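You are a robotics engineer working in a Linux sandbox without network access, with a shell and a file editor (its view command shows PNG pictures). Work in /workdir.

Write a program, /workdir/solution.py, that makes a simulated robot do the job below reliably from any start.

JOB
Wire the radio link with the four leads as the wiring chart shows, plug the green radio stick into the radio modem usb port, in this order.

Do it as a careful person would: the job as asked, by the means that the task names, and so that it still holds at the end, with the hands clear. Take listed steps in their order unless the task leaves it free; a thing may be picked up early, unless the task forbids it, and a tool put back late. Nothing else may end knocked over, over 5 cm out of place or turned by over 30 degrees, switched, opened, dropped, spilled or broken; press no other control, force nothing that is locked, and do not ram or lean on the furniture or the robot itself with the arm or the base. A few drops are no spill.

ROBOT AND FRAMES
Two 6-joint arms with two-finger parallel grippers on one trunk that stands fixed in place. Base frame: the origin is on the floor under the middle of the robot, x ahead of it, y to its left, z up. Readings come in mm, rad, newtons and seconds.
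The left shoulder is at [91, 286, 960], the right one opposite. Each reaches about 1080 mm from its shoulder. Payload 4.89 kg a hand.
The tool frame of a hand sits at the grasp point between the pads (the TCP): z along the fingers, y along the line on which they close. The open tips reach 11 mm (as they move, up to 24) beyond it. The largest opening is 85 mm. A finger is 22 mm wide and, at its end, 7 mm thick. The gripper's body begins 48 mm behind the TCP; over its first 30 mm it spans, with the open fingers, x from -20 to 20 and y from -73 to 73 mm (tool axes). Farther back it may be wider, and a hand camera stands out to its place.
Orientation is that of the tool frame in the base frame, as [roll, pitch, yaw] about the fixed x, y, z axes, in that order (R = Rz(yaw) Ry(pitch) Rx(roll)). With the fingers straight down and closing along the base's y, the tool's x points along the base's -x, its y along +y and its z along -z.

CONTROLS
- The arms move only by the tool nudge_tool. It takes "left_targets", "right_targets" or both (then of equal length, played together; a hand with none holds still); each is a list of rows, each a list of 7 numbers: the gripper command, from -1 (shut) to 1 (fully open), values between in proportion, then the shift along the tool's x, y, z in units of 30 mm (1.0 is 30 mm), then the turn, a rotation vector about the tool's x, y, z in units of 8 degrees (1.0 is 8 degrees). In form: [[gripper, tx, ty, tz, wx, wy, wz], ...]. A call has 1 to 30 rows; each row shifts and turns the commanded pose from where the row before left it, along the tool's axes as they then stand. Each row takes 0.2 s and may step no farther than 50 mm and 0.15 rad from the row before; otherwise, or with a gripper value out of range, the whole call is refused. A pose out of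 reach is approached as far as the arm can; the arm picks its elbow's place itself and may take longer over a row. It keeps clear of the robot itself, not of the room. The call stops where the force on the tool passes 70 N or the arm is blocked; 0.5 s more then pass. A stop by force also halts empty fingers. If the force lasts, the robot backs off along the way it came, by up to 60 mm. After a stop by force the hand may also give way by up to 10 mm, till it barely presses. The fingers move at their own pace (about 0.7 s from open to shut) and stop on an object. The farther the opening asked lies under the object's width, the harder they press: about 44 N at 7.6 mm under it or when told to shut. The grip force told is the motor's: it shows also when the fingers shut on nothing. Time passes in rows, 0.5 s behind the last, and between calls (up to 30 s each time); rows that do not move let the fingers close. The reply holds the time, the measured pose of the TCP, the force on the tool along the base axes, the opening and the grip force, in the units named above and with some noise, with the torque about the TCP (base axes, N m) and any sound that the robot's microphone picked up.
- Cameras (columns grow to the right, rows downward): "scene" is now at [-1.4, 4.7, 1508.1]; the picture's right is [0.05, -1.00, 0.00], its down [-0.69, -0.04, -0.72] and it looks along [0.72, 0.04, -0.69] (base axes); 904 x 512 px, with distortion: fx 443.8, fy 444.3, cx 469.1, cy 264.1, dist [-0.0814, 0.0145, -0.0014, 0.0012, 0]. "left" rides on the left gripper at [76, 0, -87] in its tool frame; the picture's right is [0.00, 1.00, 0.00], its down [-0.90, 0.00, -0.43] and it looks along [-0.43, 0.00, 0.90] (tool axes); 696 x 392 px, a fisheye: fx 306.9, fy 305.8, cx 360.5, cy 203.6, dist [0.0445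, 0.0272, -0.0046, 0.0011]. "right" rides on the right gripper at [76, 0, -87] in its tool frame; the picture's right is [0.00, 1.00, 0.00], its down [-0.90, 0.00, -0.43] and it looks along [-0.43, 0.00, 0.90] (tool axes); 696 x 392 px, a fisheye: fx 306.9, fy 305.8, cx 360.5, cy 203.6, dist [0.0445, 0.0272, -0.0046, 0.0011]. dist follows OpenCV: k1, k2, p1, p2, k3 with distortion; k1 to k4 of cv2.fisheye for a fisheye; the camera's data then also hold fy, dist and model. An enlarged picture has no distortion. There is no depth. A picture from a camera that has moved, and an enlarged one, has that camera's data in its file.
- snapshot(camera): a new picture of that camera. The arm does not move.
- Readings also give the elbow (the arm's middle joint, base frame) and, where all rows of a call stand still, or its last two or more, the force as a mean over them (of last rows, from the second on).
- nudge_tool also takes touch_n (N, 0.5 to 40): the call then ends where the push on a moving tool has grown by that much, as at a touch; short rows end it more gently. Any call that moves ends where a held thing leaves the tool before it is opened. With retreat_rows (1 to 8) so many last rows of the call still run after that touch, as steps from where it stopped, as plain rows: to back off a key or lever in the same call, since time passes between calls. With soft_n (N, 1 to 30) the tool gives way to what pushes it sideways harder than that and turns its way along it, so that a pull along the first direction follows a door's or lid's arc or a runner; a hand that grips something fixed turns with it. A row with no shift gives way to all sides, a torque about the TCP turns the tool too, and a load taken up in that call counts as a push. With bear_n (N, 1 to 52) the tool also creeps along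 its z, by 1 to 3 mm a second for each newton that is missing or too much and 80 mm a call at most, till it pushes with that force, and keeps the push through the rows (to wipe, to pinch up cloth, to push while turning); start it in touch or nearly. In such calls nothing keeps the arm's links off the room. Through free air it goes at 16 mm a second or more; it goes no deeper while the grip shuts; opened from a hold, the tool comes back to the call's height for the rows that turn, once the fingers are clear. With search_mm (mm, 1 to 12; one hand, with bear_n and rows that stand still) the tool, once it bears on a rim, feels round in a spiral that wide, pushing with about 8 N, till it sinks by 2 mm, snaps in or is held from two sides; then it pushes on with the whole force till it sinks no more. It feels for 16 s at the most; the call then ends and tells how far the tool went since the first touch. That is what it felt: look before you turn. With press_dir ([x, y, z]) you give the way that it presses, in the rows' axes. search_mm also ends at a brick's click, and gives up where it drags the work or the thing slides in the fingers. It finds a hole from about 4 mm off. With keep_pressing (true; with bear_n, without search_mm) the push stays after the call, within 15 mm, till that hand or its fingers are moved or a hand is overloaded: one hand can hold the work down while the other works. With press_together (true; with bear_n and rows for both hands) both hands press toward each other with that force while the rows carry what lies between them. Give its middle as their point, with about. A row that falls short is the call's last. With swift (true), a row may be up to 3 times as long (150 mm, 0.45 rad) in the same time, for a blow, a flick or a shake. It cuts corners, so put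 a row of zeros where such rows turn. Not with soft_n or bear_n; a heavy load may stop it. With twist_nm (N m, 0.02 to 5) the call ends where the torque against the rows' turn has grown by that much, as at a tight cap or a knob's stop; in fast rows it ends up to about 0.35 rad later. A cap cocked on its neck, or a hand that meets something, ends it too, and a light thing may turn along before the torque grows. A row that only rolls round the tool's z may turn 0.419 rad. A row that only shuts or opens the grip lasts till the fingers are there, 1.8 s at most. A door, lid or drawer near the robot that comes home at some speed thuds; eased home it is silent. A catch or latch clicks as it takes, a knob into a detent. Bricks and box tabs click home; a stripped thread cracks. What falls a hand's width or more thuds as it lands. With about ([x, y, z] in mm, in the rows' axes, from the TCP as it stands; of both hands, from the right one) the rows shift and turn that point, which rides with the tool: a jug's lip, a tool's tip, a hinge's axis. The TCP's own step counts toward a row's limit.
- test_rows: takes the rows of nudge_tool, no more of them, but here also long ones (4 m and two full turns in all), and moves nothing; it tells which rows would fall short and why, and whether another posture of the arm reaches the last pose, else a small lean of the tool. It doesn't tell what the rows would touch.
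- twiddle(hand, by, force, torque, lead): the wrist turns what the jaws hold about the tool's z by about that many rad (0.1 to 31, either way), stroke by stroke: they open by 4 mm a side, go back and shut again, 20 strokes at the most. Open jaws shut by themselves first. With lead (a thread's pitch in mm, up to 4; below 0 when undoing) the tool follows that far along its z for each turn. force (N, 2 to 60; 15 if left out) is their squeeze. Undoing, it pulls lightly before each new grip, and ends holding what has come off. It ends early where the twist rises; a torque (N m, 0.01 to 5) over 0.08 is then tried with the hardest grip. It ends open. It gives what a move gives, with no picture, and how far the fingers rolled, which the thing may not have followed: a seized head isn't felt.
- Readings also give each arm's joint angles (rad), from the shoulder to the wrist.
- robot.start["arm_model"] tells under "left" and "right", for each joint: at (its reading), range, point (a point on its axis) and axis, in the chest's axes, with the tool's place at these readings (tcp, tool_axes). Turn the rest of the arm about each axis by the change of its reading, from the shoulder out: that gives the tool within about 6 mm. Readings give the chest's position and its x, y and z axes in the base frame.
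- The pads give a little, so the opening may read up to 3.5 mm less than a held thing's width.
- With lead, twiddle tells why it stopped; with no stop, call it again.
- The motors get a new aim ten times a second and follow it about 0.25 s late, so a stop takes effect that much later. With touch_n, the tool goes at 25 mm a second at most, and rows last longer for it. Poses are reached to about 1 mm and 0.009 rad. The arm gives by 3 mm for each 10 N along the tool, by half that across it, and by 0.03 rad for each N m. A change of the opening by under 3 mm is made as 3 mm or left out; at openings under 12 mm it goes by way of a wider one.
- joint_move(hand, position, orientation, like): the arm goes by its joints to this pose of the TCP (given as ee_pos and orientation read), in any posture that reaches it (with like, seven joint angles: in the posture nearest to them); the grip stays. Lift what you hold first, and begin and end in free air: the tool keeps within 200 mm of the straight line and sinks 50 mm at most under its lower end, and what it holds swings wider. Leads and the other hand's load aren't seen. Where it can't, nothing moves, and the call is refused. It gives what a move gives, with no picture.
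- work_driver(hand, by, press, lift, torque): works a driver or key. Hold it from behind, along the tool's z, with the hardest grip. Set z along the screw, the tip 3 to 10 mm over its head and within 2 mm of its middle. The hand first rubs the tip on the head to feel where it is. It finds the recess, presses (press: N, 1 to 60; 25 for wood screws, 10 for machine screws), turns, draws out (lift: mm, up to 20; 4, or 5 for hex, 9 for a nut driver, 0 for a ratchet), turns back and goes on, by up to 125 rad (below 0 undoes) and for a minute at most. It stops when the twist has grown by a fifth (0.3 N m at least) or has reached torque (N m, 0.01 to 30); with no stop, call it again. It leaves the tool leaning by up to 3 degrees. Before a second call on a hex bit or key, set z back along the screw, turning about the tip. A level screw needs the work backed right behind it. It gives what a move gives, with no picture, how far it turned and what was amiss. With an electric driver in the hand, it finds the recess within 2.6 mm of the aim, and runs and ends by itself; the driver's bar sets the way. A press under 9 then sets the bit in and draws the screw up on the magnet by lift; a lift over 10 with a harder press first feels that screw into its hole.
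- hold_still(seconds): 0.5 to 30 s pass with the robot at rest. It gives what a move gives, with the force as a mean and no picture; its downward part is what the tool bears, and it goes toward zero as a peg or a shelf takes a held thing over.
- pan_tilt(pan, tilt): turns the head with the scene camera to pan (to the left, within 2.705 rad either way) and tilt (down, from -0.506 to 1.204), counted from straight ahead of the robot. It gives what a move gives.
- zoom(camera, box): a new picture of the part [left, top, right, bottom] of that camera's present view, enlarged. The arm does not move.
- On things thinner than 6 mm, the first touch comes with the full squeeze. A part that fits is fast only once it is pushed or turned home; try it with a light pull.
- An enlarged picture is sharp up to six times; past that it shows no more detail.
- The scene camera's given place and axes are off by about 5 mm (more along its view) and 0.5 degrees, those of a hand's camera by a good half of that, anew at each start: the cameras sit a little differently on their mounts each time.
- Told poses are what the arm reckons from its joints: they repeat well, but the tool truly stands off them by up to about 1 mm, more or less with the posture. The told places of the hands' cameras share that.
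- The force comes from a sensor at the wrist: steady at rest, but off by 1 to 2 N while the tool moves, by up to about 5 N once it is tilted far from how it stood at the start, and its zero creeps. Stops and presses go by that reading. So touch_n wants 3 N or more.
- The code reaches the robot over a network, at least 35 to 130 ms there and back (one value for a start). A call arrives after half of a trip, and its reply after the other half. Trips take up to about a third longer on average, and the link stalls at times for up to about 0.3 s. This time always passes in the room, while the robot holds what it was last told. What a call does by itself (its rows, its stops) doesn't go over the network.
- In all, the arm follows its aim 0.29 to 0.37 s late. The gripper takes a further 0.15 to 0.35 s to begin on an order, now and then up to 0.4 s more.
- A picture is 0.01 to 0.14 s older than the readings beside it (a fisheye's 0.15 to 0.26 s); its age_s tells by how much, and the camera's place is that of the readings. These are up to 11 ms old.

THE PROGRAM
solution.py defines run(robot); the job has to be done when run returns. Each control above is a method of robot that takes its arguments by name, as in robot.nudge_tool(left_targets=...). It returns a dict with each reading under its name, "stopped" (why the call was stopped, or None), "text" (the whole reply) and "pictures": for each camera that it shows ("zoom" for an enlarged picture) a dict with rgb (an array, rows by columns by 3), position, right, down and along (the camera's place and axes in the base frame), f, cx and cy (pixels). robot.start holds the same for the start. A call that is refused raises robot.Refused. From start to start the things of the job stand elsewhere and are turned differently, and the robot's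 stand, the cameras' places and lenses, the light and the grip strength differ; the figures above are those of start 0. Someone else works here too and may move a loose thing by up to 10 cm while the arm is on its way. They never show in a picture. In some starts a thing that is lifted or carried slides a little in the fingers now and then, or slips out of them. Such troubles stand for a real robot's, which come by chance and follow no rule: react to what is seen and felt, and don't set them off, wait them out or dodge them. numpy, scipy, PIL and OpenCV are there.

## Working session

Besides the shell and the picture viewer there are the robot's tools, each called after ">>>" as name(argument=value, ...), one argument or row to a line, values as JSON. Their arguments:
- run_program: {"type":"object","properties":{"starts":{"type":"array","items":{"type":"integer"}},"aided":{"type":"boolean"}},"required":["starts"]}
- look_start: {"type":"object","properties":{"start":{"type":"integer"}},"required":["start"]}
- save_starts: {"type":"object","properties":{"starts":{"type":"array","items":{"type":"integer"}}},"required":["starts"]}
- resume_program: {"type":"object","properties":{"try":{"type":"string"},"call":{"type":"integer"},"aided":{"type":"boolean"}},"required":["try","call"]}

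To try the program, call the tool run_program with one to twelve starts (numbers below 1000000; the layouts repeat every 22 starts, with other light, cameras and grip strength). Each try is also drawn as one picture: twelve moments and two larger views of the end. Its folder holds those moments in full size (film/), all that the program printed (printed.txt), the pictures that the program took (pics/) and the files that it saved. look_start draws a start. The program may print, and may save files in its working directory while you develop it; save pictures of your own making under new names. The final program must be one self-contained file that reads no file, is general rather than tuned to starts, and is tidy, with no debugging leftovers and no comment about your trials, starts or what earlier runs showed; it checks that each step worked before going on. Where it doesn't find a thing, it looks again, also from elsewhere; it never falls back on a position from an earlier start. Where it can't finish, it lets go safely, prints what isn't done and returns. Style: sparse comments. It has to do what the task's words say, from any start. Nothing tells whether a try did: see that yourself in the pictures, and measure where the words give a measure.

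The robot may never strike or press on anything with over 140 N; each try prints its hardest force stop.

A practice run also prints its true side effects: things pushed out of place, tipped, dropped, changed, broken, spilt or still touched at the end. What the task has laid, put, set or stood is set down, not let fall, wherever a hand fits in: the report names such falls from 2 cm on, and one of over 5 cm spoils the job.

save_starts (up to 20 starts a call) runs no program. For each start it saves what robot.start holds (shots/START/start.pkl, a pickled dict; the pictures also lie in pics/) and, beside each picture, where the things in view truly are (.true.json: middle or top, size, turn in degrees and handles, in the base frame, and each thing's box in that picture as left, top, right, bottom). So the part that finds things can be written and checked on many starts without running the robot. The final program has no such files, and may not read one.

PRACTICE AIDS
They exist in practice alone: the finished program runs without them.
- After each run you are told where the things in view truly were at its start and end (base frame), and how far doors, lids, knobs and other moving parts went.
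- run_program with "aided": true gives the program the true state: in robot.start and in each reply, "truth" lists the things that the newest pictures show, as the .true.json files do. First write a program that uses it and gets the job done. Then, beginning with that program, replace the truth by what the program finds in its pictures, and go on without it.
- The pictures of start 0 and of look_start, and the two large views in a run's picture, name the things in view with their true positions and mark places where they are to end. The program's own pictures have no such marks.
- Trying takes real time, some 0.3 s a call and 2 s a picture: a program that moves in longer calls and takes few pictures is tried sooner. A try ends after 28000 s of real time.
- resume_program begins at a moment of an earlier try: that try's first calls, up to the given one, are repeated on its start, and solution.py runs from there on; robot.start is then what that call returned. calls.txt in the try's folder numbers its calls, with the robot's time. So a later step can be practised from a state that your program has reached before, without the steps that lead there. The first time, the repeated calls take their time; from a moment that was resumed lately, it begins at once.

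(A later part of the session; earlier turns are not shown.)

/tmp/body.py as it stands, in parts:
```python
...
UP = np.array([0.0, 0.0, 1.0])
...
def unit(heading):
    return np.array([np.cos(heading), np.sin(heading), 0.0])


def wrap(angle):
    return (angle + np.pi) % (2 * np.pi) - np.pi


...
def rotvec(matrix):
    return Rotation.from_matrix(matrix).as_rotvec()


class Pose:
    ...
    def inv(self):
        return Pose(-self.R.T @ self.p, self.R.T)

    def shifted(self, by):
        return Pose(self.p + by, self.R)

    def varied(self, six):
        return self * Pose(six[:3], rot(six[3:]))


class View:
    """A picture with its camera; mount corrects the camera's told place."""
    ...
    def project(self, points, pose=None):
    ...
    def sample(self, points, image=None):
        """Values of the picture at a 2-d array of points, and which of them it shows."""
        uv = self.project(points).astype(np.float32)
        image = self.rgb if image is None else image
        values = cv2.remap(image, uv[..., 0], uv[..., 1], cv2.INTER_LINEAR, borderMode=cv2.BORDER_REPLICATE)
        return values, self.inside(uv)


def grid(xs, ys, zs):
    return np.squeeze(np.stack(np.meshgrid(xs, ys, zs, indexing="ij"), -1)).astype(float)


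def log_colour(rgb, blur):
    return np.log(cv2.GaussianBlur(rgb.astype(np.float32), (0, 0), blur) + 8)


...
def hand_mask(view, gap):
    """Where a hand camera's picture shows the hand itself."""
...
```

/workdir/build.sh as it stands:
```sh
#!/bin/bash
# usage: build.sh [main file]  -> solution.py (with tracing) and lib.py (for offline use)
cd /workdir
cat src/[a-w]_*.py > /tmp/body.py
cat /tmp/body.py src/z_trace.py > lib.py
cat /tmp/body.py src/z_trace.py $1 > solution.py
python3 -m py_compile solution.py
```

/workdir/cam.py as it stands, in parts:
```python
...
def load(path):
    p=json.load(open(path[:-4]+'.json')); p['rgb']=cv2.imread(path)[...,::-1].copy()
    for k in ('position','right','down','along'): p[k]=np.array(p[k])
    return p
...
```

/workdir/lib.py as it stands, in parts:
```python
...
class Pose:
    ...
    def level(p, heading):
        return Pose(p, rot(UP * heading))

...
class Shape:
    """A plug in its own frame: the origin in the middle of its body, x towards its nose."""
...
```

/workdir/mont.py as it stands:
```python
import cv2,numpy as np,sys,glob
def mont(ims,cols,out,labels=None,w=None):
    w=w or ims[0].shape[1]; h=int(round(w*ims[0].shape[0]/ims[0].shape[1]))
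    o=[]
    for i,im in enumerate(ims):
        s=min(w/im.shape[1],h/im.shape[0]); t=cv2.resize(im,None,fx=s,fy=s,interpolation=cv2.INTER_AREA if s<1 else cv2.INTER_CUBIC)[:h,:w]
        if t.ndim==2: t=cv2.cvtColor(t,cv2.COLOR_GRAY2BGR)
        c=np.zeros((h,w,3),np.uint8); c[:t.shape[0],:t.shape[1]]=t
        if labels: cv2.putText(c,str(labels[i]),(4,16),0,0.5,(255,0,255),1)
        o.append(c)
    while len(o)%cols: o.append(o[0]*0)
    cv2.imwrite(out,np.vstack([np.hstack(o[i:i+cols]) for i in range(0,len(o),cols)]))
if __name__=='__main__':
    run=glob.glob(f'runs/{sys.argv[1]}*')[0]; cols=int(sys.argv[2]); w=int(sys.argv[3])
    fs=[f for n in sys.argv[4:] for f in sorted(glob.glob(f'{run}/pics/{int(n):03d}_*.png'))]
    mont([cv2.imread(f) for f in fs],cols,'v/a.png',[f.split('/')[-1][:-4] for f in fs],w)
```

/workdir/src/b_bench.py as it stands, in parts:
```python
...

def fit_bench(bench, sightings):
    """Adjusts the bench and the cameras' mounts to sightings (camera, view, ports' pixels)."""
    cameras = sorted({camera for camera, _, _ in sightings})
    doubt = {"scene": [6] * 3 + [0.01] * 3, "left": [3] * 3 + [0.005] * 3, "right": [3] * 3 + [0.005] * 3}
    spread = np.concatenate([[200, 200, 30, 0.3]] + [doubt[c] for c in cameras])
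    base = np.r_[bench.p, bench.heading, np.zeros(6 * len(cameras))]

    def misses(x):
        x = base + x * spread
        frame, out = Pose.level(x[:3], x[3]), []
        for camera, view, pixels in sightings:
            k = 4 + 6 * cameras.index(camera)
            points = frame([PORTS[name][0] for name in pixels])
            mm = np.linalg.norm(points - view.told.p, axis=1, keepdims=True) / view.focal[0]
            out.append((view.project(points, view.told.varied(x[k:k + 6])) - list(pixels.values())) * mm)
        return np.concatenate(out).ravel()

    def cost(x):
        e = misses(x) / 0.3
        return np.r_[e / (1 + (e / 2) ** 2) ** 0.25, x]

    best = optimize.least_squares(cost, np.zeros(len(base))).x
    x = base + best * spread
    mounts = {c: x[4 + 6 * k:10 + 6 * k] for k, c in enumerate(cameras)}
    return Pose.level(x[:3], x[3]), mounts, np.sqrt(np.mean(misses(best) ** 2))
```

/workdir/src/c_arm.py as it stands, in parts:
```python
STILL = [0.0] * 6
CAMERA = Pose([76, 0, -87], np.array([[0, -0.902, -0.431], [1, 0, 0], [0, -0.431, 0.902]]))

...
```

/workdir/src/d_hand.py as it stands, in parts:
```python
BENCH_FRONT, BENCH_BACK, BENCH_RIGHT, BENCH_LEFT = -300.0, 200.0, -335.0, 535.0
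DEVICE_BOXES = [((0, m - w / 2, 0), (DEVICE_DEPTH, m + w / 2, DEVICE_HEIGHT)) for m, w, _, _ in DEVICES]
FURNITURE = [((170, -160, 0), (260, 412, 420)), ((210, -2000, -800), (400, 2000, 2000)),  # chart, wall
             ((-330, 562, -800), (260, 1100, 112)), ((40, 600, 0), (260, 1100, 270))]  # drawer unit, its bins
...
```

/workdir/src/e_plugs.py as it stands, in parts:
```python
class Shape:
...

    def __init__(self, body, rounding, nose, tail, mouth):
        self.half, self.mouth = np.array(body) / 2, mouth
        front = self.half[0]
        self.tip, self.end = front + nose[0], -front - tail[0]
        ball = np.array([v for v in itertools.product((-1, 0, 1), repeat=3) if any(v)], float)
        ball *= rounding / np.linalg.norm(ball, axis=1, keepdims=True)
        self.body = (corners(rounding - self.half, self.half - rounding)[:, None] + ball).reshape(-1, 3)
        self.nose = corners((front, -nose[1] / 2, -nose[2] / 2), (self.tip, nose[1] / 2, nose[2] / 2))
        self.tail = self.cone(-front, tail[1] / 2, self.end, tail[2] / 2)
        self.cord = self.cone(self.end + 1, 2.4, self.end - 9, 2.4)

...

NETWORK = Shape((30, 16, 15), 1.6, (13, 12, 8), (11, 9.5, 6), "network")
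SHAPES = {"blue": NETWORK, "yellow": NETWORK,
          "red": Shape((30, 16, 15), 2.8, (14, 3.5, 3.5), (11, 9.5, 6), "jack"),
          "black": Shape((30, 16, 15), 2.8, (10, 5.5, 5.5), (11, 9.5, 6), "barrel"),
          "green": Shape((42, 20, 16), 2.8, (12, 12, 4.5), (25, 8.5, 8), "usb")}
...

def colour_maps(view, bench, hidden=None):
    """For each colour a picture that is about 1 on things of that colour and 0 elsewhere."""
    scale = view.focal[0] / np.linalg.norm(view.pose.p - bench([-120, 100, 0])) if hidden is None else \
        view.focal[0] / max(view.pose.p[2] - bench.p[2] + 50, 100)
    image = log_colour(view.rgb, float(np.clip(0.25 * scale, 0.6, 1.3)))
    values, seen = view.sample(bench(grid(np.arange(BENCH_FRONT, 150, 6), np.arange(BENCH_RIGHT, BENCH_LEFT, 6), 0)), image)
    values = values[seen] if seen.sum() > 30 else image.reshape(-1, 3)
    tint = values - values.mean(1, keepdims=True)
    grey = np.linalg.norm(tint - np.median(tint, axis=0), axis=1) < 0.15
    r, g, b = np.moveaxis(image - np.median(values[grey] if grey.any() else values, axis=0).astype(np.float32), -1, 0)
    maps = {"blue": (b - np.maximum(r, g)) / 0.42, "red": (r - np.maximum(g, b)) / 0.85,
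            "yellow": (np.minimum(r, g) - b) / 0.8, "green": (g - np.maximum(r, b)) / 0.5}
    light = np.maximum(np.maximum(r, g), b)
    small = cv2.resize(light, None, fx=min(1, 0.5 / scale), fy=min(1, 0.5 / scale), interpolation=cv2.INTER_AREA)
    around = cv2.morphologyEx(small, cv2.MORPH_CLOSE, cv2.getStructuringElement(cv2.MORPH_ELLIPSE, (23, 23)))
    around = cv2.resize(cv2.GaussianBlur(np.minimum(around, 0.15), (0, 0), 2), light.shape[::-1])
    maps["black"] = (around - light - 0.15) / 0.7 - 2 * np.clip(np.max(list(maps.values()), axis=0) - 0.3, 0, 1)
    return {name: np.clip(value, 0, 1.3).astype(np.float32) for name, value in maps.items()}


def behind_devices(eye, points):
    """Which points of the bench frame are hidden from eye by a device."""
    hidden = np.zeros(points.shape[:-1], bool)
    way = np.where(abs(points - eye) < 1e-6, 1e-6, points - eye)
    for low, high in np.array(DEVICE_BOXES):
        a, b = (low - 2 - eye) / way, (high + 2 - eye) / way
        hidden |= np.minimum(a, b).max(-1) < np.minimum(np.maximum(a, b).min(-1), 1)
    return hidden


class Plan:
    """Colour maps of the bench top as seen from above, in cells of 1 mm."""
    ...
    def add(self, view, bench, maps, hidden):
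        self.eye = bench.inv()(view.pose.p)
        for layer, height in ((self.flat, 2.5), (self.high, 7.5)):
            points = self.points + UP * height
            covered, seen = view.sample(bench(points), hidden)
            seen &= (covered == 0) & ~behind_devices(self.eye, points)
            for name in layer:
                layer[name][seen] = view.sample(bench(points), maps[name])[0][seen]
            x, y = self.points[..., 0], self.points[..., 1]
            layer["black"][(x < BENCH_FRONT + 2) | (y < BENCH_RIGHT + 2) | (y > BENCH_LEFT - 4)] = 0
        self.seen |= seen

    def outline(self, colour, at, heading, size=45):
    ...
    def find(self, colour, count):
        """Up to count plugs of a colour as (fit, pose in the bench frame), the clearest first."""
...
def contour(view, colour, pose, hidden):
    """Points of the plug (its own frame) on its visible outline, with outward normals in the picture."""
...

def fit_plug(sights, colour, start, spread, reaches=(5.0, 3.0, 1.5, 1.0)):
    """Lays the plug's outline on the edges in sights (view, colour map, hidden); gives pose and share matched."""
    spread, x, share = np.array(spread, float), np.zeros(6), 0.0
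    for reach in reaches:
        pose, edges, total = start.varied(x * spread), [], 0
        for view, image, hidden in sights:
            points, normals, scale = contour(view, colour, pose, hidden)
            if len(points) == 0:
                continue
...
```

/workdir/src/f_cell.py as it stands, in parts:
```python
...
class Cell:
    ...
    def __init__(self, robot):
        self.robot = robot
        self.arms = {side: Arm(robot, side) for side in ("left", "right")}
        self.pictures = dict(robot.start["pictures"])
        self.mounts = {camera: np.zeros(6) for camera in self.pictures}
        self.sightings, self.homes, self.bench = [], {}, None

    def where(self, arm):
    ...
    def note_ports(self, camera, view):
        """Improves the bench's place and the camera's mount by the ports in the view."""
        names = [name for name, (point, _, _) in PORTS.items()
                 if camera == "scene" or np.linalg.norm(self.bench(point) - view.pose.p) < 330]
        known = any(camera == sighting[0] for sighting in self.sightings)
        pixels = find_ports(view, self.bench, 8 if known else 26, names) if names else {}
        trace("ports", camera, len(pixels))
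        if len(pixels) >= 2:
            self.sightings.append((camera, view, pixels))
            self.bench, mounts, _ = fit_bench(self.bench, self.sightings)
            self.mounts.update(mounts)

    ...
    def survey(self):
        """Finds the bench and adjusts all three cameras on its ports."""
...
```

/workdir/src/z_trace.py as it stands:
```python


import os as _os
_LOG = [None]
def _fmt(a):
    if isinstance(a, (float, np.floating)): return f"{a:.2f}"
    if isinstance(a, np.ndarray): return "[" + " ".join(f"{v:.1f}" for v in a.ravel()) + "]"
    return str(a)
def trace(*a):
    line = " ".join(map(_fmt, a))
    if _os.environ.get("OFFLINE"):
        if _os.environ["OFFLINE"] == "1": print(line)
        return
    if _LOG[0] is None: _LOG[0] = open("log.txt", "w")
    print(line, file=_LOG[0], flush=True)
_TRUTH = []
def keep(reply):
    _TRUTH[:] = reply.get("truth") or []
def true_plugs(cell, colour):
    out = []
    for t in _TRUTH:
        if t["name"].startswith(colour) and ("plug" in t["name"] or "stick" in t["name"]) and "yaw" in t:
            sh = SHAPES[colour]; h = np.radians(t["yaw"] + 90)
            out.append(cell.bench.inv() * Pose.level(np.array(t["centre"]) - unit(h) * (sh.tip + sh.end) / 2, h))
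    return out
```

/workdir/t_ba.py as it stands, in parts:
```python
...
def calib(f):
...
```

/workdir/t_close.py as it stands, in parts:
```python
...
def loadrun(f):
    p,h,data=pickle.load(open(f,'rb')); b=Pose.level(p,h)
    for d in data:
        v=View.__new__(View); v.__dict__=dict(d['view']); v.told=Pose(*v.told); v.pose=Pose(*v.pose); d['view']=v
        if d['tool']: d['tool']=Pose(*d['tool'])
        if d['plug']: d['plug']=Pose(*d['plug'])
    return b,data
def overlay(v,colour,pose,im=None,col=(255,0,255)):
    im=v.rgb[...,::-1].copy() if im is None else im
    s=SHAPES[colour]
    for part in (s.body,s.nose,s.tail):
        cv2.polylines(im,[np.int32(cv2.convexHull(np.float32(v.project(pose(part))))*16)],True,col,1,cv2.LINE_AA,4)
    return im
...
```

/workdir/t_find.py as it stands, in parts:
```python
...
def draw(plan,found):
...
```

```bash
cd /workdir && python3 - <<'E'
import re
p='src/b_bench.py'; s=open(p).read()
s=s.replace('''def fit_bench(bench, sightings):
    """Adjusts the bench and the cameras' mounts to sightings (camera, view, ports' pixels)."""''','''def fit_bench(bench, sightings, finger_offsets={}):
    """Adjusts the bench and the cameras' mounts to sightings (camera, view, ports' pixels)."""''')
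s=s.replace('''        return np.r_[e / (1 + (e / 2) ** 2) ** 0.25, x]

    best''','''        _, down, along = CAMERA.inv()(FINGER_MIDDLE)
        fingers = [(x * spread)[4 + 6 * k:10 + 6 * k] @ [1, 0, 0, 0, along, -down] + finger_offsets[c]
                   for k, c in enumerate(cameras) if c in finger_offsets]
        return np.r_[e / (1 + (e / 2) ** 2) ** 0.25, np.divide(fingers, 0.1), x]

    best''')
open(p,'w').write(s)
p='src/c_arm.py'; s=open(p).read()
s=s.replace('''CAMERA = Pose([76, 0, -87],''','''FINGER_MIDDLE = np.array([11.0, 0.0, -8.0])
CAMERA = Pose([76.4, 0, -87.3],''')
open(p,'w').write(s)
p='src/d_hand.py'; s=open(p).read()
s+='''

def finger_offset(view, tool):
    """How far to the side a hand camera's data put the middle between the open fingers."""
    ys = np.arange(-350, 351) * 0.2
    faces, _ = view.sample(tool(FINGER_MIDDLE + grid(0, ys, np.arange(-15, 13, 0.5))))
    edges = abs(ndimage.gaussian_filter1d(np.log(faces.mean(-1) + 8), 1.5, axis=0, order=1))
    edges = np.median(edges, axis=1) * (abs(ys) > 36)
    return (np.convolve(edges, edges)[640:761].argmax() - 60) * 0.1
'''
open(p,'w').write(s)
p='src/f_cell.py'; s=open(p).read()
s=s.replace('''        self.sightings, self.homes, self.bench = [], {}, None
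''','''        self.offsets = {side: finger_offset(View(self.pictures[side]), arm.pose) for side, arm in self.arms.items()}
        self.sightings, self.homes, self.bench = [], {}, None
''').replace("fit_bench(self.bench, self.sightings)","fit_bench(self.bench, self.sightings, self.offsets)")
open(p,'w').write(s)
E
./build.sh && cat > t_ba2.py <<'E'
from t_ba import *
for k in (7,9,13,20):
    st=pickle.load(open(f'shots/{k}/start.pkl','rb'))
    off={s:finger_offset(View(st['pictures'][s]),Pose(st[s+'_ee_pos'],Rotation.from_euler('xyz',st[s+'_orientation']).as_matrix())) for s in ('left','right')}
    bench,mounts,e,S,data=calib(f'runs/006_start{k}/survey.pkl')
    print(k,off,bench.p,np.degrees(bench.heading).round(2),round(e,2),*[np.r_[mounts[c][:3],mounts[c][3:]*1000] for c in ('left','right')])
    bench,mounts,e=fit_bench(bench,S,off)
    print('   ',bench.p,np.degrees(bench.heading).round(2),round(e,2),*[np.r_[mounts[c][:3],mounts[c][3:]*1000] for c in ('left','right')])
E
python3 t_ba2.py
```

```text
7 {'left': np.float64(1.2000000000000002), 'right': np.float64(-1.6)} [894.82   1.06 741.13] -0.04 0.47 [ 0.83  3.2  -2.6  -5.98 -5.77 -7.66] [ 2.57  0.14  3.03 -2.36 -4.81 -4.93]
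    [894.75   0.41 741.19] -0.03 0.5 [-0.97  2.92 -2.65 -7.6  -1.56 -6.99] [ 2.    0.27  2.9  -1.46 -4.85 -4.67]
9 {'left': np.float64(-0.8), 'right': np.float64(-0.2)} [633.5   75.78 741.7 ] -44.82 0.42 [ 2.09  1.4   0.56 -1.1   1.29 -0.38] [ 0.71  0.34 -1.18 -5.87 -1.06  0.85]
    [632.98  75.54 741.51] -44.82 0.46 [ 0.53  1.12  0.66 -1.49  4.8   0.29] [ 0.36  0.09 -1.22 -5.56 -1.57  1.2 ]
13 {'left': np.float64(2.3000000000000003), 'right': np.float64(-1.9000000000000001)} [894.68  50.87 739.88] 0.14 0.54 [-1.45 -1.06 -6.15  0.69  1.92 -2.11] [ 2.07 -0.27 -0.58  1.05 -6.59 -3.71]
    [894.65  50.69 739.95] 0.15 0.55 [-2.65 -1.16 -6.13 -0.03  5.47 -1.26] [ 2.54 -0.34 -0.59  0.47 -8.73 -4.19]
20 {'left': np.float64(-1.4000000000000001), 'right': np.float64(-1.5)} [633.22  75.08 740.41] -45.23 0.52 [ 1.71  0.9   1.54 -4.44 -2.75 -0.3 ] [ 2.42 -1.01  1.89  1.82 -6.81 -3.06]
    [633.15  74.95 740.38] -45.22 0.52 [ 1.69  0.93  1.57 -4.25 -3.14 -0.37] [ 2.09 -0.92  1.92  2.35 -6.26 -2.99]
```

```bash
cd /workdir && python3 - <<'E'
p='src/e_plugs.py'; s=open(p).read()
i=s.index('def fit_plug(')
s=s[:i]+'''def edge_lines(view, image, colour, pose, hidden, reach):
    """The outline's points and normals, and how sharp an edge lies at each step (mm) along the normals."""
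    points, normals, scale = contour(view, colour, pose, hidden)
    steps = np.arange(-round(reach * 10), round(reach * 10) + 1) * 0.1
    line = view.project(pose(points))[:, None] + steps[:, None] * scale * normals[:, None]
    values = ndimage.map_coordinates(image, [line[..., 1], line[..., 0]], order=1, mode="nearest")
    blur = max(2.0, 7 / scale)
    fall = -3.5 * blur * ndimage.gaussian_filter1d(values, blur, axis=1, order=1, mode="nearest")
    return points, normals / scale, steps, np.maximum(fall, -0.5 * fall) if colour == "black" else fall


def fit_plug(view, colour, start, spread, hidden):
    """Lays the plug's outline on the picture's edges, within spread of start; gives the pose and the share matched."""
    image = tints(log_colour(view.rgb, 0.7))[colour]
    spread, x, share = np.array(spread, float), np.zeros(6), 0.0
    full, least = (0.4, 0.1) if colour == "black" else (0.5, 0.2)

    def shifts(x, points, normals, pose):
        return ((view.project(start.varied(x * spread)(points)) - view.project(pose(points))) * normals).sum(1)

    loosest = np.argsort(spread * [1, 1, 1, 8, 25, 25])[-3:]
    for span in (1.0, 0.25):
        pose = start.varied(x * spread)
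        points, normals, steps, sharp = edge_lines(view, image, colour, pose, hidden, 14 * span)
        if len(points) < 15:
            return start, 0.0
        sharp = ndimage.maximum_filter1d(np.clip(sharp / full, 0, 1), 13 if span == 1 else 7, axis=1)
        slopes = np.array([shifts(x + 0.05 * np.eye(6)[k], points, normals, pose) / 0.05 for k in loosest])
        trials = grid(*[np.linspace(-span, span, 19 if span == 1 else 11)] * 3).reshape(-1, 3)
        index = np.clip(np.round((trials @ slopes - steps[0]) * 10).astype(int), 0, len(steps) - 1)
        score = sharp[np.arange(len(points)), index].mean(1) - 0.02 * ((trials + x[loosest]) ** 2).sum(1)
        x[loosest] += trials[score.argmax()]
    for reach in (1.6, 1.0, 0.8):
        pose = start.varied(x * spread)
        points, normals, steps, sharp = edge_lines(view, image, colour, pose, hidden, reach + 0.4)
        k = (sharp * np.maximum(1 - 0.6 * (steps / reach) ** 2, 0)).argmax(1)
        good = sharp[np.arange(len(k)), k] > least
        if good.sum() < 12:
            return pose, 0.0

        def misses(x):
            return shifts(x, points[good], normals[good], pose) - steps[k[good]]

        def cost(x):
            e = misses(x) / (0.25 * reach)
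            return np.r_[0.5 * e / np.sqrt(1 + e * e / 2), 2 * x]

        x = optimize.least_squares(cost, x).x
        share = (abs(misses(x)) < 0.5).sum() / len(points)
    return start.varied(x * spread), share
'''
s=s.replace('''def colour_maps(''','''def tints(image):
    """From a logarithmic picture, for each colour one that rises by about 1 from the bench to that colour."""
    r, g, b = np.moveaxis(image, -1, 0)
    return {"blue": (b - np.maximum(r, g)) / 0.42, "red": (r - np.maximum(g, b)) / 0.85,
            "yellow": (np.minimum(r, g) - b) / 0.8, "green": (g - np.maximum(r, b)) / 0.5,
            "black": -np.maximum(np.maximum(r, g), b)}


def colour_maps(''')
open(p,'w').write(s)
E
./build.sh && cat > t_fit.py <<'E'
from t_close import *
def recal(k,b,data):
    st=pickle.load(open(f'shots/{k}/start.pkl','rb'))
    off={s:finger_offset(View(st['pictures'][s]),Pose(st[s+'_ee_pos'],Rotation.from_euler('xyz',st[s+'_orientation']).as_matrix())) for s in ('left','right')}
    for d in data:
        if d['side']:
            v=d['view']; m=v.told.inv()*v.pose; six=np.r_[m.p,rotvec(m.R)]
            _,dn,al=CAMERA.inv()(FINGER_MIDDLE); six[0]-=six@[1,0,0,0,al,-dn]+off[d['side']]
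            v.pose=v.told.varied(six)
def six(a,b):
    m=a.inv()*b; return np.r_[m.p,np.degrees(rotvec(m.R))]
if __name__=='__main__':
  rng=np.random.default_rng(0); ims=[];lab=[]
  for k in (9,13,3,8):
    b,data=loadrun(f'runs/007_start{k}/close.pkl'); recal(k,b,data)
    for d in data:
        if d['kind'] not in sys.argv[1].split(','): continue
        v=d['view']; c=d['colour']; true=b*d['plug']; true.p[2]=b.p[2]+SHAPES[c].half[2]
        if d['kind']=='held': true=true.shifted(UP*33)
        held=d['kind'] in('held','shut')
        st=true.varied(rng.uniform(-1,1,6)*([5,0,3,0,0.15,0] if held else [6,6,0,0,0,0.2])*float(sys.argv[2]))
        t=time.time(); hid=hand_mask(v,d['gap'])
        p,sh=fit_plug(v,c,st,[8,1,6,0.03,0.3,0.05] if held else [9,9,2,0.15,0.08,0.35],hid)
        print(k,c,d['kind'],six(true,p),round(sh,2),round(time.time()-t,2))
        im=overlay(v,c,p); im[cv2.morphologyEx(hid,cv2.MORPH_GRADIENT,np.ones((3,3)))>0]=(255,255,0); ims.append(im); lab.append(f'{k} {sh:.2f}')
  mont(ims[:32],8,'v/a.png',lab,240)
E
python3 t_fit.py top 1
```

```text
9 blue top [-0.4 -0.3  0.6 -0.2 -2.1 -0.2] 0.95 0.09
9 blue top [-0.8  0.6  0.8 -0.1 -2.2 -0.2] 0.94 0.08
9 red top [ 0.1  0.5 -1.  -0.5 -1.8  0.2] 1.0 0.07
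9 black top [ 0.4 -0.4 -1.7  1.  -0.4  0.1] 1.0 0.11
9 red top [ 0.  -0.3 -0.9 -0.6 -1.8  3.6] 1.0 0.08
9 black top [ 1.3 -0.8 -1.8  0.3 -1.5  0.1] 1.0 0.09
9 yellow top [ 0.6  0.2 -0.5  0.1 -2.2 -0.1] 0.95 0.07
9 yellow top [ 0.8 -0.1 -0.7  0.1 -2.1 -0.1] 0.95 0.07
13 green top [ 2.1 -0.3  0.2 -0.1 -5.2  0.1] 1.0 0.08
13 red top [ 0.6  0.6 -0.8 -0.1 -1.6 -0.1] 1.0 0.07
13 blue top [-1.  -0.3  0.9 -0.2 -2.3  0.1] 0.98 0.09
13 red top [-1.3  1.2 -0.1 -1.8 -1.  10.9] 1.0 0.07
13 blue top [-0.9  0.1  0.6  0.1 -2.2  0.1] 0.95 0.08
13 black top [ 0.7 -0.1 -1.8  1.  -1.1  0.4] 1.0 0.13
13 black top [ 1.7  0.1 -1.9  0.6 -1.2  0.5] 1.0 0.13
13 yellow top [-0.  -0.   0.1 -0.4 -2.   0.5] 0.95 0.09
13 yellow top [ 0.   0.5  0.2 -0.3 -2.1  0.5] 0.96 0.08
3 green top [ 1.2  5.7  0.   0.   0.  15.1] 0.0 0.04
3 blue top [-1.3 -1.   0.5 -0.1 -1.9 -0.1] 0.95 0.07
3 red top [ 0.3 -0.3 -0.9  0.2 -1.8 -0.2] 1.0 0.07
3 blue top [-1.1 -1.5  0.5 -0.7 -1.9 -0. ] 0.95 0.08
3 red top [-0.2 -1.1 -0.9 -0.  -1.8 -0.2] 1.0 0.07
3 black top [ 0.7 -1.6 -1.9 -0.  -1.5 -0.4] 1.0 0.09
3 black top [ 2.1  0.1 -1.8  0.  -1.5 -0.3] 1.0 0.07
3 yellow top [ 1.2 -1.   0.1 -0.1 -1.8  0.6] 0.95 0.07
3 yellow top [-0.1 -1.1 -0.  -0.1 -2.   0.7] 0.95 0.07
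8 green top [ 6.3 -6.3  0.   0.   0.  -2.1] 0.0 0.04
8 blue top [-0.4  0.9  1.  -0.1 -2.2  0.3] 0.96 0.07
8 red top [ 0.8  1.  -0.7 -0.1 -1.8 -0.1] 1.0 0.07
8 blue top [-0.4  0.   0.9  0.1 -2.3  0.2] 0.96 0.09
8 red top [ 0.5  0.4 -0.7 -0.5 -1.7 -0.1] 1.0 0.08
8 black top [ 0.8  1.3 -1.5  1.3 -0.7 -0.2] 1.0 0.11
8 black top [ 1.  -0.6 -1.7  0.5 -1.4 -0.1] 1.0 0.09
8 yellow top [-0.  -0.5  0.2 -0.5 -2.   2.3] 0.95 0.07
8 yellow top [ 0.5  0.4  0.2  0.1 -1.9  0. ] 0.95 0.07
```

```bash
cd /workdir && cat > t_shape.py <<'E'
from t_fit import *
import lib
obs={c:[] for c in SHAPES}
for k in (9,13,3,8):
    b,data=loadrun(f'runs/007_start{k}/close.pkl'); recal(k,b,data)
    for d in data:
        if d['kind'] not in ('over','top','down'): continue
        v=d['view']; c=d['colour']; true=b*d['plug']; true.p[2]=b.p[2]+SHAPES[c].half[2]
        hid=hand_mask(v,d['gap'])
        p,sh=fit_plug(v,c,true,[9,9,2,0.15,0.08,0.35],hid)
        if sh<0.85: continue
        pts,n,steps,sharp=edge_lines(v,tints(log_colour(v.rgb,0.7))[c],c,p,hid,1.2)
        kk=sharp.argmax(1); g=sharp[np.arange(len(kk)),kk]>0.2
        scale=1/np.linalg.norm(n[0]); px=v.project(p(pts))+steps[kk][:,None]*n*scale**2
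        obs[c].append((v,Pose.level(p.p,p.heading),px[g],scale))
def sd(hull,px):
    h=hull.reshape(-1,2).astype(float); e=np.roll(h,-1,0)-h; n=np.c_[e[:,1],-e[:,0]]; n/=np.linalg.norm(n,axis=1,keepdims=True)
    n*=np.sign(((h-h.mean(0))*n).sum(1))[:,None]
    return ((px[:,None]-h)*n).sum(-1).max(1)
for cs in (('blue',),('yellow',),('red',),('black',),('green',)):
    O=sum((obs[c] for c in cs),[])[:10]; S=SHAPES[cs[0]]
    x0=np.r_[2*S.half[0],2*S.half[2],2.0,11,9.5,6,np.zeros(4*len(O))]
    def f(x):
        s=Shape((x[0],2*S.half[1],x[1]),x[2],(10,5,5),x[3:6],''); r=[(x[1]-2*S.half[2])*np.ones(1)*3]
        for i,(v,p,px,sc) in enumerate(O):
            q=x[6+4*i:10+4*i]; pp=p.varied(np.r_[q[:3],0,0,q[3]/20])
            d=[]
            for part in ((s.body,s.tail) if cs[0]!='green' else (s.body,)):
                uv=v.project(pp(part)); d.append(sd(uv[cv2.convexHull(np.float32(uv),returnPoints=False).ravel()],px))
            r.append(np.min(d,0)/sc)
        return np.concatenate(r)
    R=optimize.least_squares(f,x0,loss='soft_l1',f_scale=0.15,diff_step=None,max_nfev=15)
    print(cs,len(O),np.round(R.x[:6],2).tolist(),'rms',np.median(abs(R.fun)).round(3),'z',np.round([o[1].p[2]+R.x[8+4*i]-740 for i,o in enumerate(O)],1))
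E
python3 t_shape.py
```

```text
('blue',) 10 [31.29, 15.26, 1.63, 10.5, 10.44, 6.04] rms 0.033 z [8.9 9.6 9.4 9.  8.1 8.5 7.8 7.9 8.6 8.4]
('yellow',) 10 [31.52, 15.37, 1.53, 10.61, 10.28, 6.1] rms 0.034 z [6.3 6.8 8.  6.8 7.1 6.9 7.7 6.8 6.6 7.3]
('red',) 10 [32.16, 14.79, 3.54, 13.81, 10.25, 4.69] rms 0.033 z [5.9 7.4 8.4 7.5 6.5 6.4 8.1 6.7 6.6 7.3]
('black',) 10 [31.77, 15.03, 3.15, 10.46, 10.49, 6.41] rms 0.036 z [3.9 5.8 4.9 5.9 3.3 3.4 5.3 2.8 3.6 5. ]
('green',) 2 [43.99, 16.01, 2.51, 8.7, 5.18, 5.89] rms 0.043 z [7.1 8. ]
```

```bash
cd /workdir && python3 - <<'E'
p='src/e_plugs.py'; s=open(p).read()
s=s.replace('''    blur = max(2.0, 7 / scale)
''','''    if colour == "black":
        values = -np.exp(-values) / np.exp(-values).mean(1, keepdims=True)
    blur = max(2.0, 7 / scale)
''')
i=s.index('NETWORK = Shape'); j=s.index('LEADS =')
s=s[:i]+'''BOOT = (10.2, 10.4, 6.1)
NETWORK = Shape((31.7, 16, 15), 1.6, (13, 12, 8), BOOT)
SHAPES = {"blue": NETWORK, "yellow": NETWORK,
          "red": Shape((32, 16, 15), 3.2, (14, 3.5, 3.5), BOOT),
          "black": Shape((32, 16, 15), 3.2, (10, 5.5, 5.5), BOOT),
          "green": Shape((44, 20, 16), 2.6, (12, 12, 4.5), (23, 8.5, 8))}
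'''+s[j:]
s=s.replace('''nose, tail, mouth):
        self.half, self.mouth = np.array(body) / 2, mouth''','''nose, tail):
        self.half = np.array(body) / 2''')
open(p,'w').write(s)
E
./build.sh; python3 t_fit.py top 1 | awk '{print}' | cut -c1-70 | paste - - | column -t -s$'\t'; python3 t_fit.py held,shut 1 | paste - - | column -t -s$'\t'
```

```text
bash: column: command not found
bash: column: command not found
```

View /workdir/v/a.png

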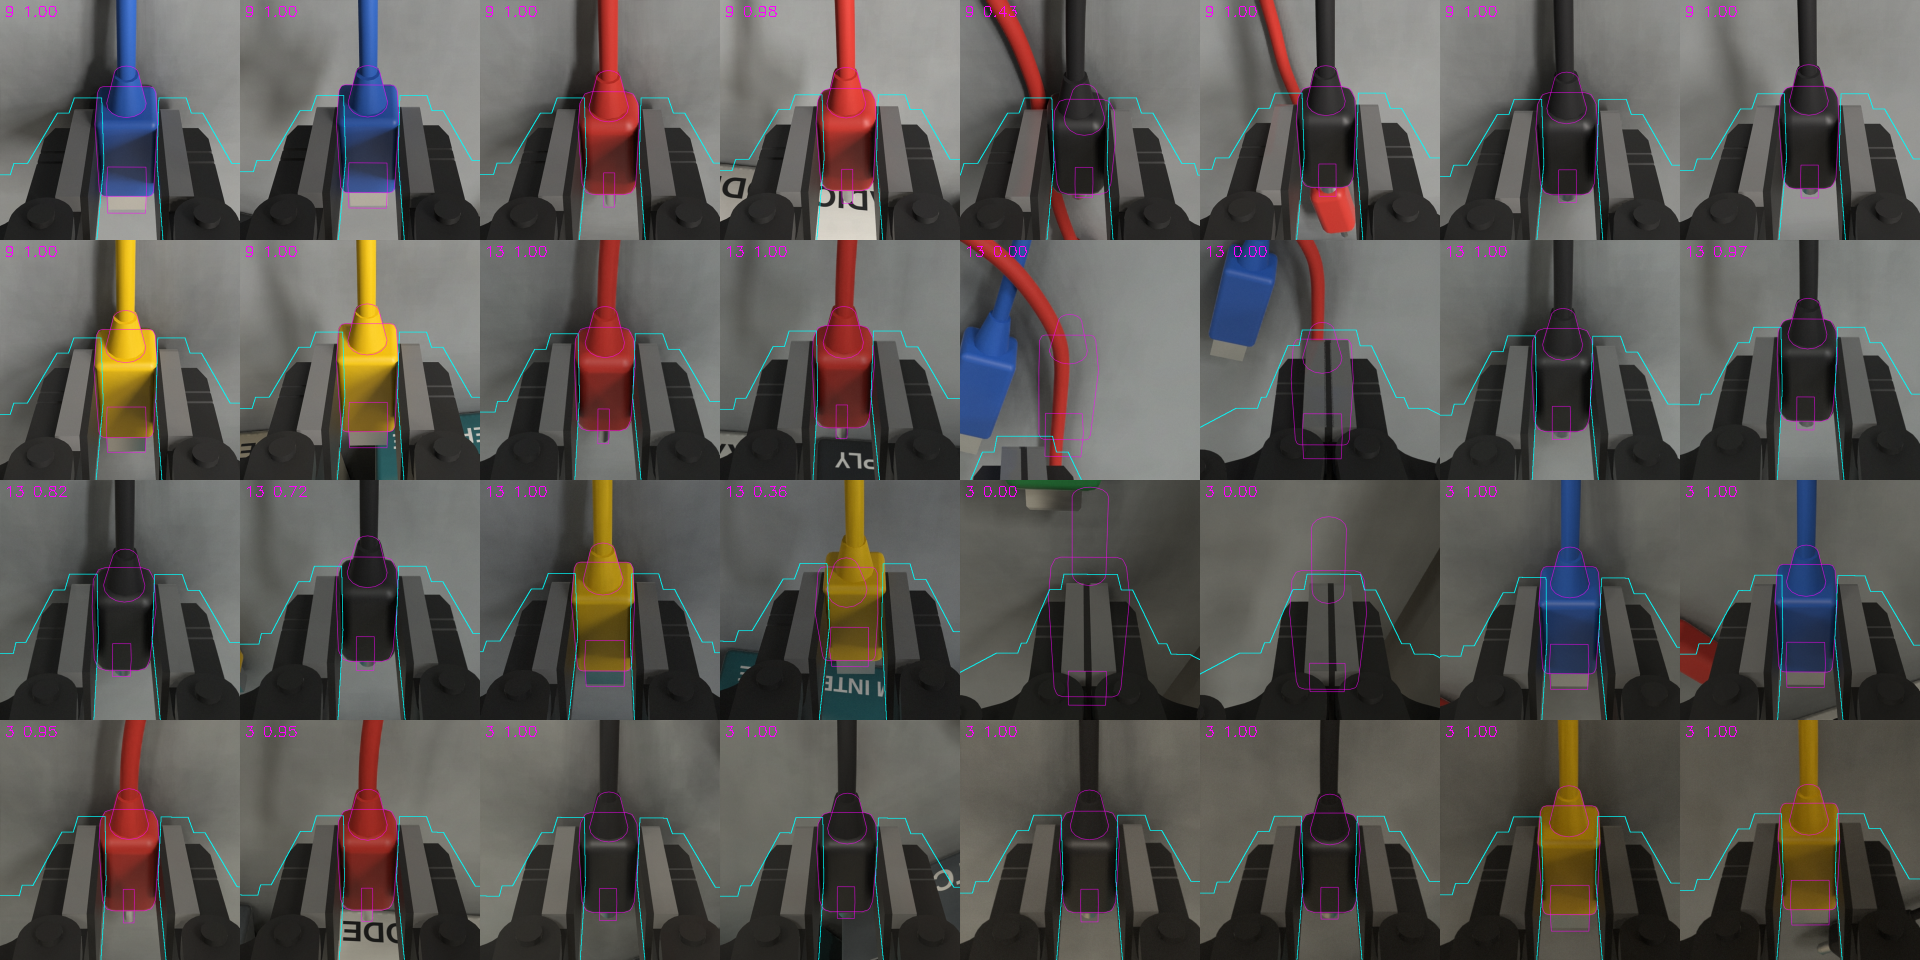

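```bash
cd /workdir && python3 t_fit.py top 1 | grep -v "0.0 0.0" | sed 's/  */ /g' | paste - - - ; python3 t_fit.py held,shut 1 | sed 's/  */ /g' | paste - - 
```

```text
9 blue top [-0.1 -0.3 -0.2 -0.1 0.3 -0.2] 1.0 0.07	9 blue top [-0.6 0.6 -0. -0. -0.2 -0.2] 1.0 0.06	9 red top [ 0.3 0.5 -1.3 -0.6 1.5 0.3] 1.0 0.07
9 black top [ 1. -0.4 -2.5 -0.4 1.8 -0.1] 0.99 0.09	9 red top [ 0.3 -0.3 -1.3 -0.9 1.5 3.3] 1.0 0.07	9 black top [ 1.8 -0.7 -2.3 0.1 1.1 -0.1] 1.0 0.07
9 yellow top [ 0.7 0.1 -1.3 -0.1 -0.2 -0.2] 1.0 0.06	9 yellow top [ 0.8 -0.1 -1.3 -0.2 -0.1 -0.1] 1.0 0.07	13 green top [ 3.3 -0.3 -0.7 0. 0.1 0.1] 1.0 0.07
13 red top [ 0.6 0.6 -1.1 -0.1 1.7 0.1] 1.0 0.08	13 blue top [-0.4 -0.3 -0. -0.2 0.9 0.1] 1.0 0.06	13 red top [-0.7 1.2 -0.9 -0.6 2. 10.5] 1.0 0.07
13 blue top [-0.5 0.1 -0.2 -0.1 0.5 0.1] 1.0 0.07	13 black top [ 1.3 0. -2.4 0.4 1.4 0.4] 1.0 0.07	13 black top [ 2. 0.1 -2.2 0.1 1.2 0.4] 1.0 0.09
13 yellow top [-0.2 -0. -0.3 -0.1 0.1 0.4] 1.0 0.06	13 yellow top [-0.1 0.5 -0.2 -0.1 0.3 0.4] 1.0 0.07	3 blue top [-1.1 -1. -0.1 0.1 0.4 -0.1] 1.0 0.1
3 red top [ 0.4 -0.3 -1.2 -0.2 1.5 -0.2] 1.0 0.17	3 blue top [-1. -1.4 -0.1 -0.3 0.6 -0. ] 0.94 0.17	3 red top [ 0. -1.1 -1.2 -0.2 1.4 -0.2] 1.0 0.1
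3 black top [ 1. -1.6 -2.2 0. 0.8 -0.4] 1.0 0.08	3 black top [ 2.4 0.1 -2. -0.1 0.8 -0.3] 1.0 0.07	3 yellow top [ 1.2 -1. -0.4 0. 0.2 0.6] 1.0 0.06
3 yellow top [-0.2 -1.1 -0.5 -0. 0.5 0.6] 1.0 0.06	8 blue top [0.1 1. 0. 0.2 0.2 0.4] 1.0 0.06	8 red top [ 1. 1. -1. 0. 1.4 -0.1] 1.0 0.07
8 blue top [ 0. 0. -0. 0.1 -0.1 0.2] 1.0 0.06	8 red top [ 0.7 0.4 -1. -0.4 1.6 -0. ] 1.0 0.07	8 black top [ 1.5 1.3 -2.3 -0.1 1.5 -0.2] 1.0 0.11
8 black top [ 1.5 -0.6 -2.1 0.2 0.6 -0.3] 1.0 0.11	8 yellow top [-0.2 -0.5 -0.2 -0.1 -0.1 2.1] 1.0 0.06	8 yellow top [ 0.4 0.4 -0.3 -0.1 0.2 -0. ] 1.0 0.06
9 blue shut [ 0.6 0.3 -0.4 0. -1.3 -0.3] 1.0 0.07	9 blue held [-0.8 0.7 -0.7 0.1 0.4 -0.5] 1.0 0.07
9 red shut [ 0.7 0.2 -0.8 0.1 1.3 -0.4] 1.0 0.07	9 red held [ 0.9 0. -1.8 0.1 0.8 -0.1] 0.98 0.07
9 black shut [ 0.4 -0.1 1.9 -0. 9.5 -0.1] 0.43 0.08	9 black held [ 1.6 -0.1 -2.5 0.1 0.7 0.2] 1.0 0.08
9 black shut [ 0.4 -0.3 -0.4 0. 2.8 -0.3] 1.0 0.07	9 black held [ 0.5 -0.1 -2.4 0. 0.4 -0.3] 1.0 0.07
9 yellow shut [-1. -0.4 1.1 -0.1 1.7 -0.2] 1.0 0.07	9 yellow held [-0.5 -0.4 -1.3 -0.1 -0.3 -0.1] 1.0 0.06
13 red shut [ 1.9 0.4 -1.3 0.1 0.1 -0.2] 1.0 0.08	13 red held [-0.4 0.4 0.4 0. 3.5 -0.3] 1.0 0.08
13 blue shut [ 0.2 0. 0.7 0. 5. -0. ] 0.0 0.05	13 blue held [ 4.5 0. 1.5 0. 0.5 -0. ] 0.0 0.02
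13 black shut [ 0.8 0.2 -0.2 0. 2.2 -0.2] 1.0 0.08	13 black held [ 0.2 1.1 -3.2 0. 0.7 -0.5] 0.97 0.12
13 black shut [-2. 0.4 2. 0. 4.9 -0.8] 0.82 0.09	13 black held [-1.6 1.2 -1.9 -0.1 0.6 -0.5] 0.72 0.16
13 yellow shut [-1.3 -0.3 1.1 -0.1 0.6 0.5] 1.0 0.07	13 yellow held [-0.4 0.3 0.1 -0.1 12.3 0.1] 0.36 0.12
3 green shut [-0. 0. 3.3 -0. -3.1 0. ] 0.0 0.03	3 green held [ 6.8 0. -1.1 -0. 5.1 0. ] 0.0 0.02
3 blue shut [-0.1 -0.2 -0.8 0.2 -0.9 0.6] 1.0 0.06	3 blue held [-0.8 -0.8 -1.1 0.1 -0.5 0.7] 1.0 0.06
3 red shut [ 1. 0.1 -1.3 -0.1 0.8 0.4] 0.95 0.07	3 red held [ 0.4 0. -0.7 -0.1 1.9 0.2] 0.95 0.07
3 black shut [ 1.8 -0.5 -1.9 0.1 0.5 0.5] 1.0 0.06	3 black held [ 0.3 -0.5 -0.4 0.1 2.9 0.2] 1.0 0.06
3 black shut [ 4.3 0.3 -2.2 0.1 -0.4 0. ] 1.0 0.08	3 black held [ 2.6 0. -0.7 0.1 3.6 -0.1] 1.0 0.08
3 yellow shut [ 2. -0.2 -0.5 0.2 -1. 0.3] 1.0 0.05	3 yellow held [ 1. -0.3 -1. 0.1 0.6 0.4] 1.0 0.05
8 blue shut [-0.1 0.5 0.7 -0.4 0.2 -0. ] 1.0 0.08	8 blue held [ 1.8 -0.1 0.2 -0.4 -1.2 0.1] 1.0 0.15
8 red shut [ 0.8 0.6 -0.2 -0. 1.9 0.6] 0.98 0.1	8 red held [ 2.3 -0.1 -2.3 -0.3 -0.8 1.1] 1.0 0.15
8 black shut [ 2.3 0.7 -1.4 -0.2 1.2 0.6] 0.98 0.08	8 black held [-0.7 0.7 0.5 -0.2 3.5 0.9] 1.0 0.07
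8 black shut [ 1.9 -0.4 -0.7 -0. 0.8 -0.1] 1.0 0.06	8 black held [ 0.6 0.8 -0.2 0.2 2.7 -0.5] 0.97 0.07
8 yellow shut [-0.9 0.1 1.1 -0.1 0.7 0.3] 1.0 0.05	8 yellow held [ 1.5 0.5 -0.1 -0.2 -1.4 0.1] 1.0 0.06
```

```bash
cd /workdir && python3 - <<'E'
p='src/e_plugs.py'; s=open(p).read()
s=s.replace('"red": Shape((32, 16, 15), 3.2,','"red": Shape((31.4, 15.9, 15), 3.3,').replace('"black": Shape((32, 16, 15), 3.2,','"black": Shape((31.4, 15.75, 14.8), 3.3,')
i=s.index('def colour_maps('); j=s.index('def behind_devices')
s=s[:i]+'''def colour_maps(view, bench):
    """For each colour a picture that is about 1 on things of that colour and 0 elsewhere."""
    scale = view.focal[0] * max(-view.pose.R[2, 2], 0.4) / (view.pose.p[2] - bench.p[2])
    image = log_colour(view.rgb, float(np.clip(0.25 * scale, 0.6, 1.3)))
    top = grid(np.arange(BENCH_FRONT, 150, 4), np.arange(BENCH_RIGHT, BENCH_LEFT, 4), 0)
    values, seen = view.sample(bench(top), image)
    seen &= ~behind_devices(bench.inv()(view.pose.p), top)
    values = values[seen] if seen.sum() > 30 else image.reshape(-1, 3)
    tint = values - values.mean(1, keepdims=True)
    grey = np.linalg.norm(tint - np.median(tint, axis=0), axis=1) < 0.15
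    maps = tints(image - np.float32(np.median(values[grey] if grey.any() else values, axis=0)))
    dark = maps.pop("black")
    small = cv2.resize(dark, None, fx=min(1, 0.5 / scale), fy=min(1, 0.5 / scale), interpolation=cv2.INTER_AREA)
    around = cv2.morphologyEx(small, cv2.MORPH_OPEN, cv2.getStructuringElement(cv2.MORPH_ELLIPSE, (23, 23)))
    around = cv2.resize(cv2.GaussianBlur(np.maximum(around, -0.15), (0, 0), 2), dark.shape[::-1])
    maps["black"] = (dark - around - 0.15) / 0.6 - 2 * np.clip(np.max(list(maps.values()), axis=0) - 0.3, 0, 1)
    return {name: np.clip(value, 0, 1.3).astype(np.float32) for name, value in maps.items()}


'''+s[j:]
s=s.replace('''            layer["black"][(x < BENCH_FRONT + 2) | (y < BENCH_RIGHT + 2) | (y > BENCH_LEFT - 4)] = 0
''','''            layer["black"][(x < BENCH_FRONT + 2) | (y < BENCH_RIGHT + 2) | (y > BENCH_LEFT - 4)
                           | (x > -3) & (y > ROW_RIGHT - 3) & (y < ROW_LEFT + 3)] = 0
''')
open(p,'w').write(s)
p='src/d_hand.py'; s=open(p).read()
s=s.replace("FURNITURE =","ROW_LEFT, ROW_RIGHT = DEVICE_BOXES[0][1][1], DEVICE_BOXES[-1][0][1]\nFURNITURE =")
open(p,'w').write(s)
E
./build.sh; cat > t_over.py <<'E'
from t_fit import *
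from t_find import draw
from t_ba import calib
import json
sets=[]
for k in (7,9,13,20):
    bench,mounts,e,S,data=calib(f'runs/006_start{k}/survey.pkl'); sets.append((k,bench,[View(data[j][1],mounts['scene']) for j in (1,2)]))
for k in (3,8):
    b,data=loadrun(f'runs/007_start{k}/close.pkl'); sets.append((k,b,[d['view'] for d in data[:2]]))
ims=[]
for k,b,views in sets:
    T=json.load(open(f'shots/{k}/pics/000_scene.true.json'))
    plan=Plan((-380,-380),(200,560))
    for v in views: plan.add(v,b,colour_maps(v,b),np.zeros(v.rgb.shape[:2],np.uint8))
    found={c:plan.find(c,5) for c in SHAPES}
    for c in SHAPES:
        o=[]
        for f,p in found[c]:
            v=max(views,key=lambda v:-abs(v.project(b(p.p))-np.array(v.rgb.shape[1::-1])/2)[0])
            q,sh=fit_plug(v,c,b*p,[7,7,1,0.05,0.05,0.35],np.zeros(v.rgb.shape[:2],np.uint8))
            best=(99,99)
            for t in T:
                if t['name'].startswith(c) and 'yaw' in t and 'cloth' not in t['name']:
                    h=np.radians(t['yaw']+90); tp=np.array(t['centre'])-unit(h)*(SHAPES[c].tip+SHAPES[c].end)/2
                    best=min(best,(round(np.linalg.norm(tp-q.p)),round(np.degrees(wrap(q.heading-h)))))
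            o.append(f'{f:.2f}/{sh:.2f}{best}')
        print(k,c,*o)
    ims.append(draw(plan,found))
mont(ims,2,'v/a.png',w=800)
E
python3 t_over.py
```

```text
Traceback (most recent call last):
  File "/workdir/t_over.py", line 23, in <module>
    if t['name'].startswith(c) and 'yaw' in t and 'cloth' not in t['name']:
       ~^^^^^^^^
TypeError: string indices must be integers, not 'str'
```

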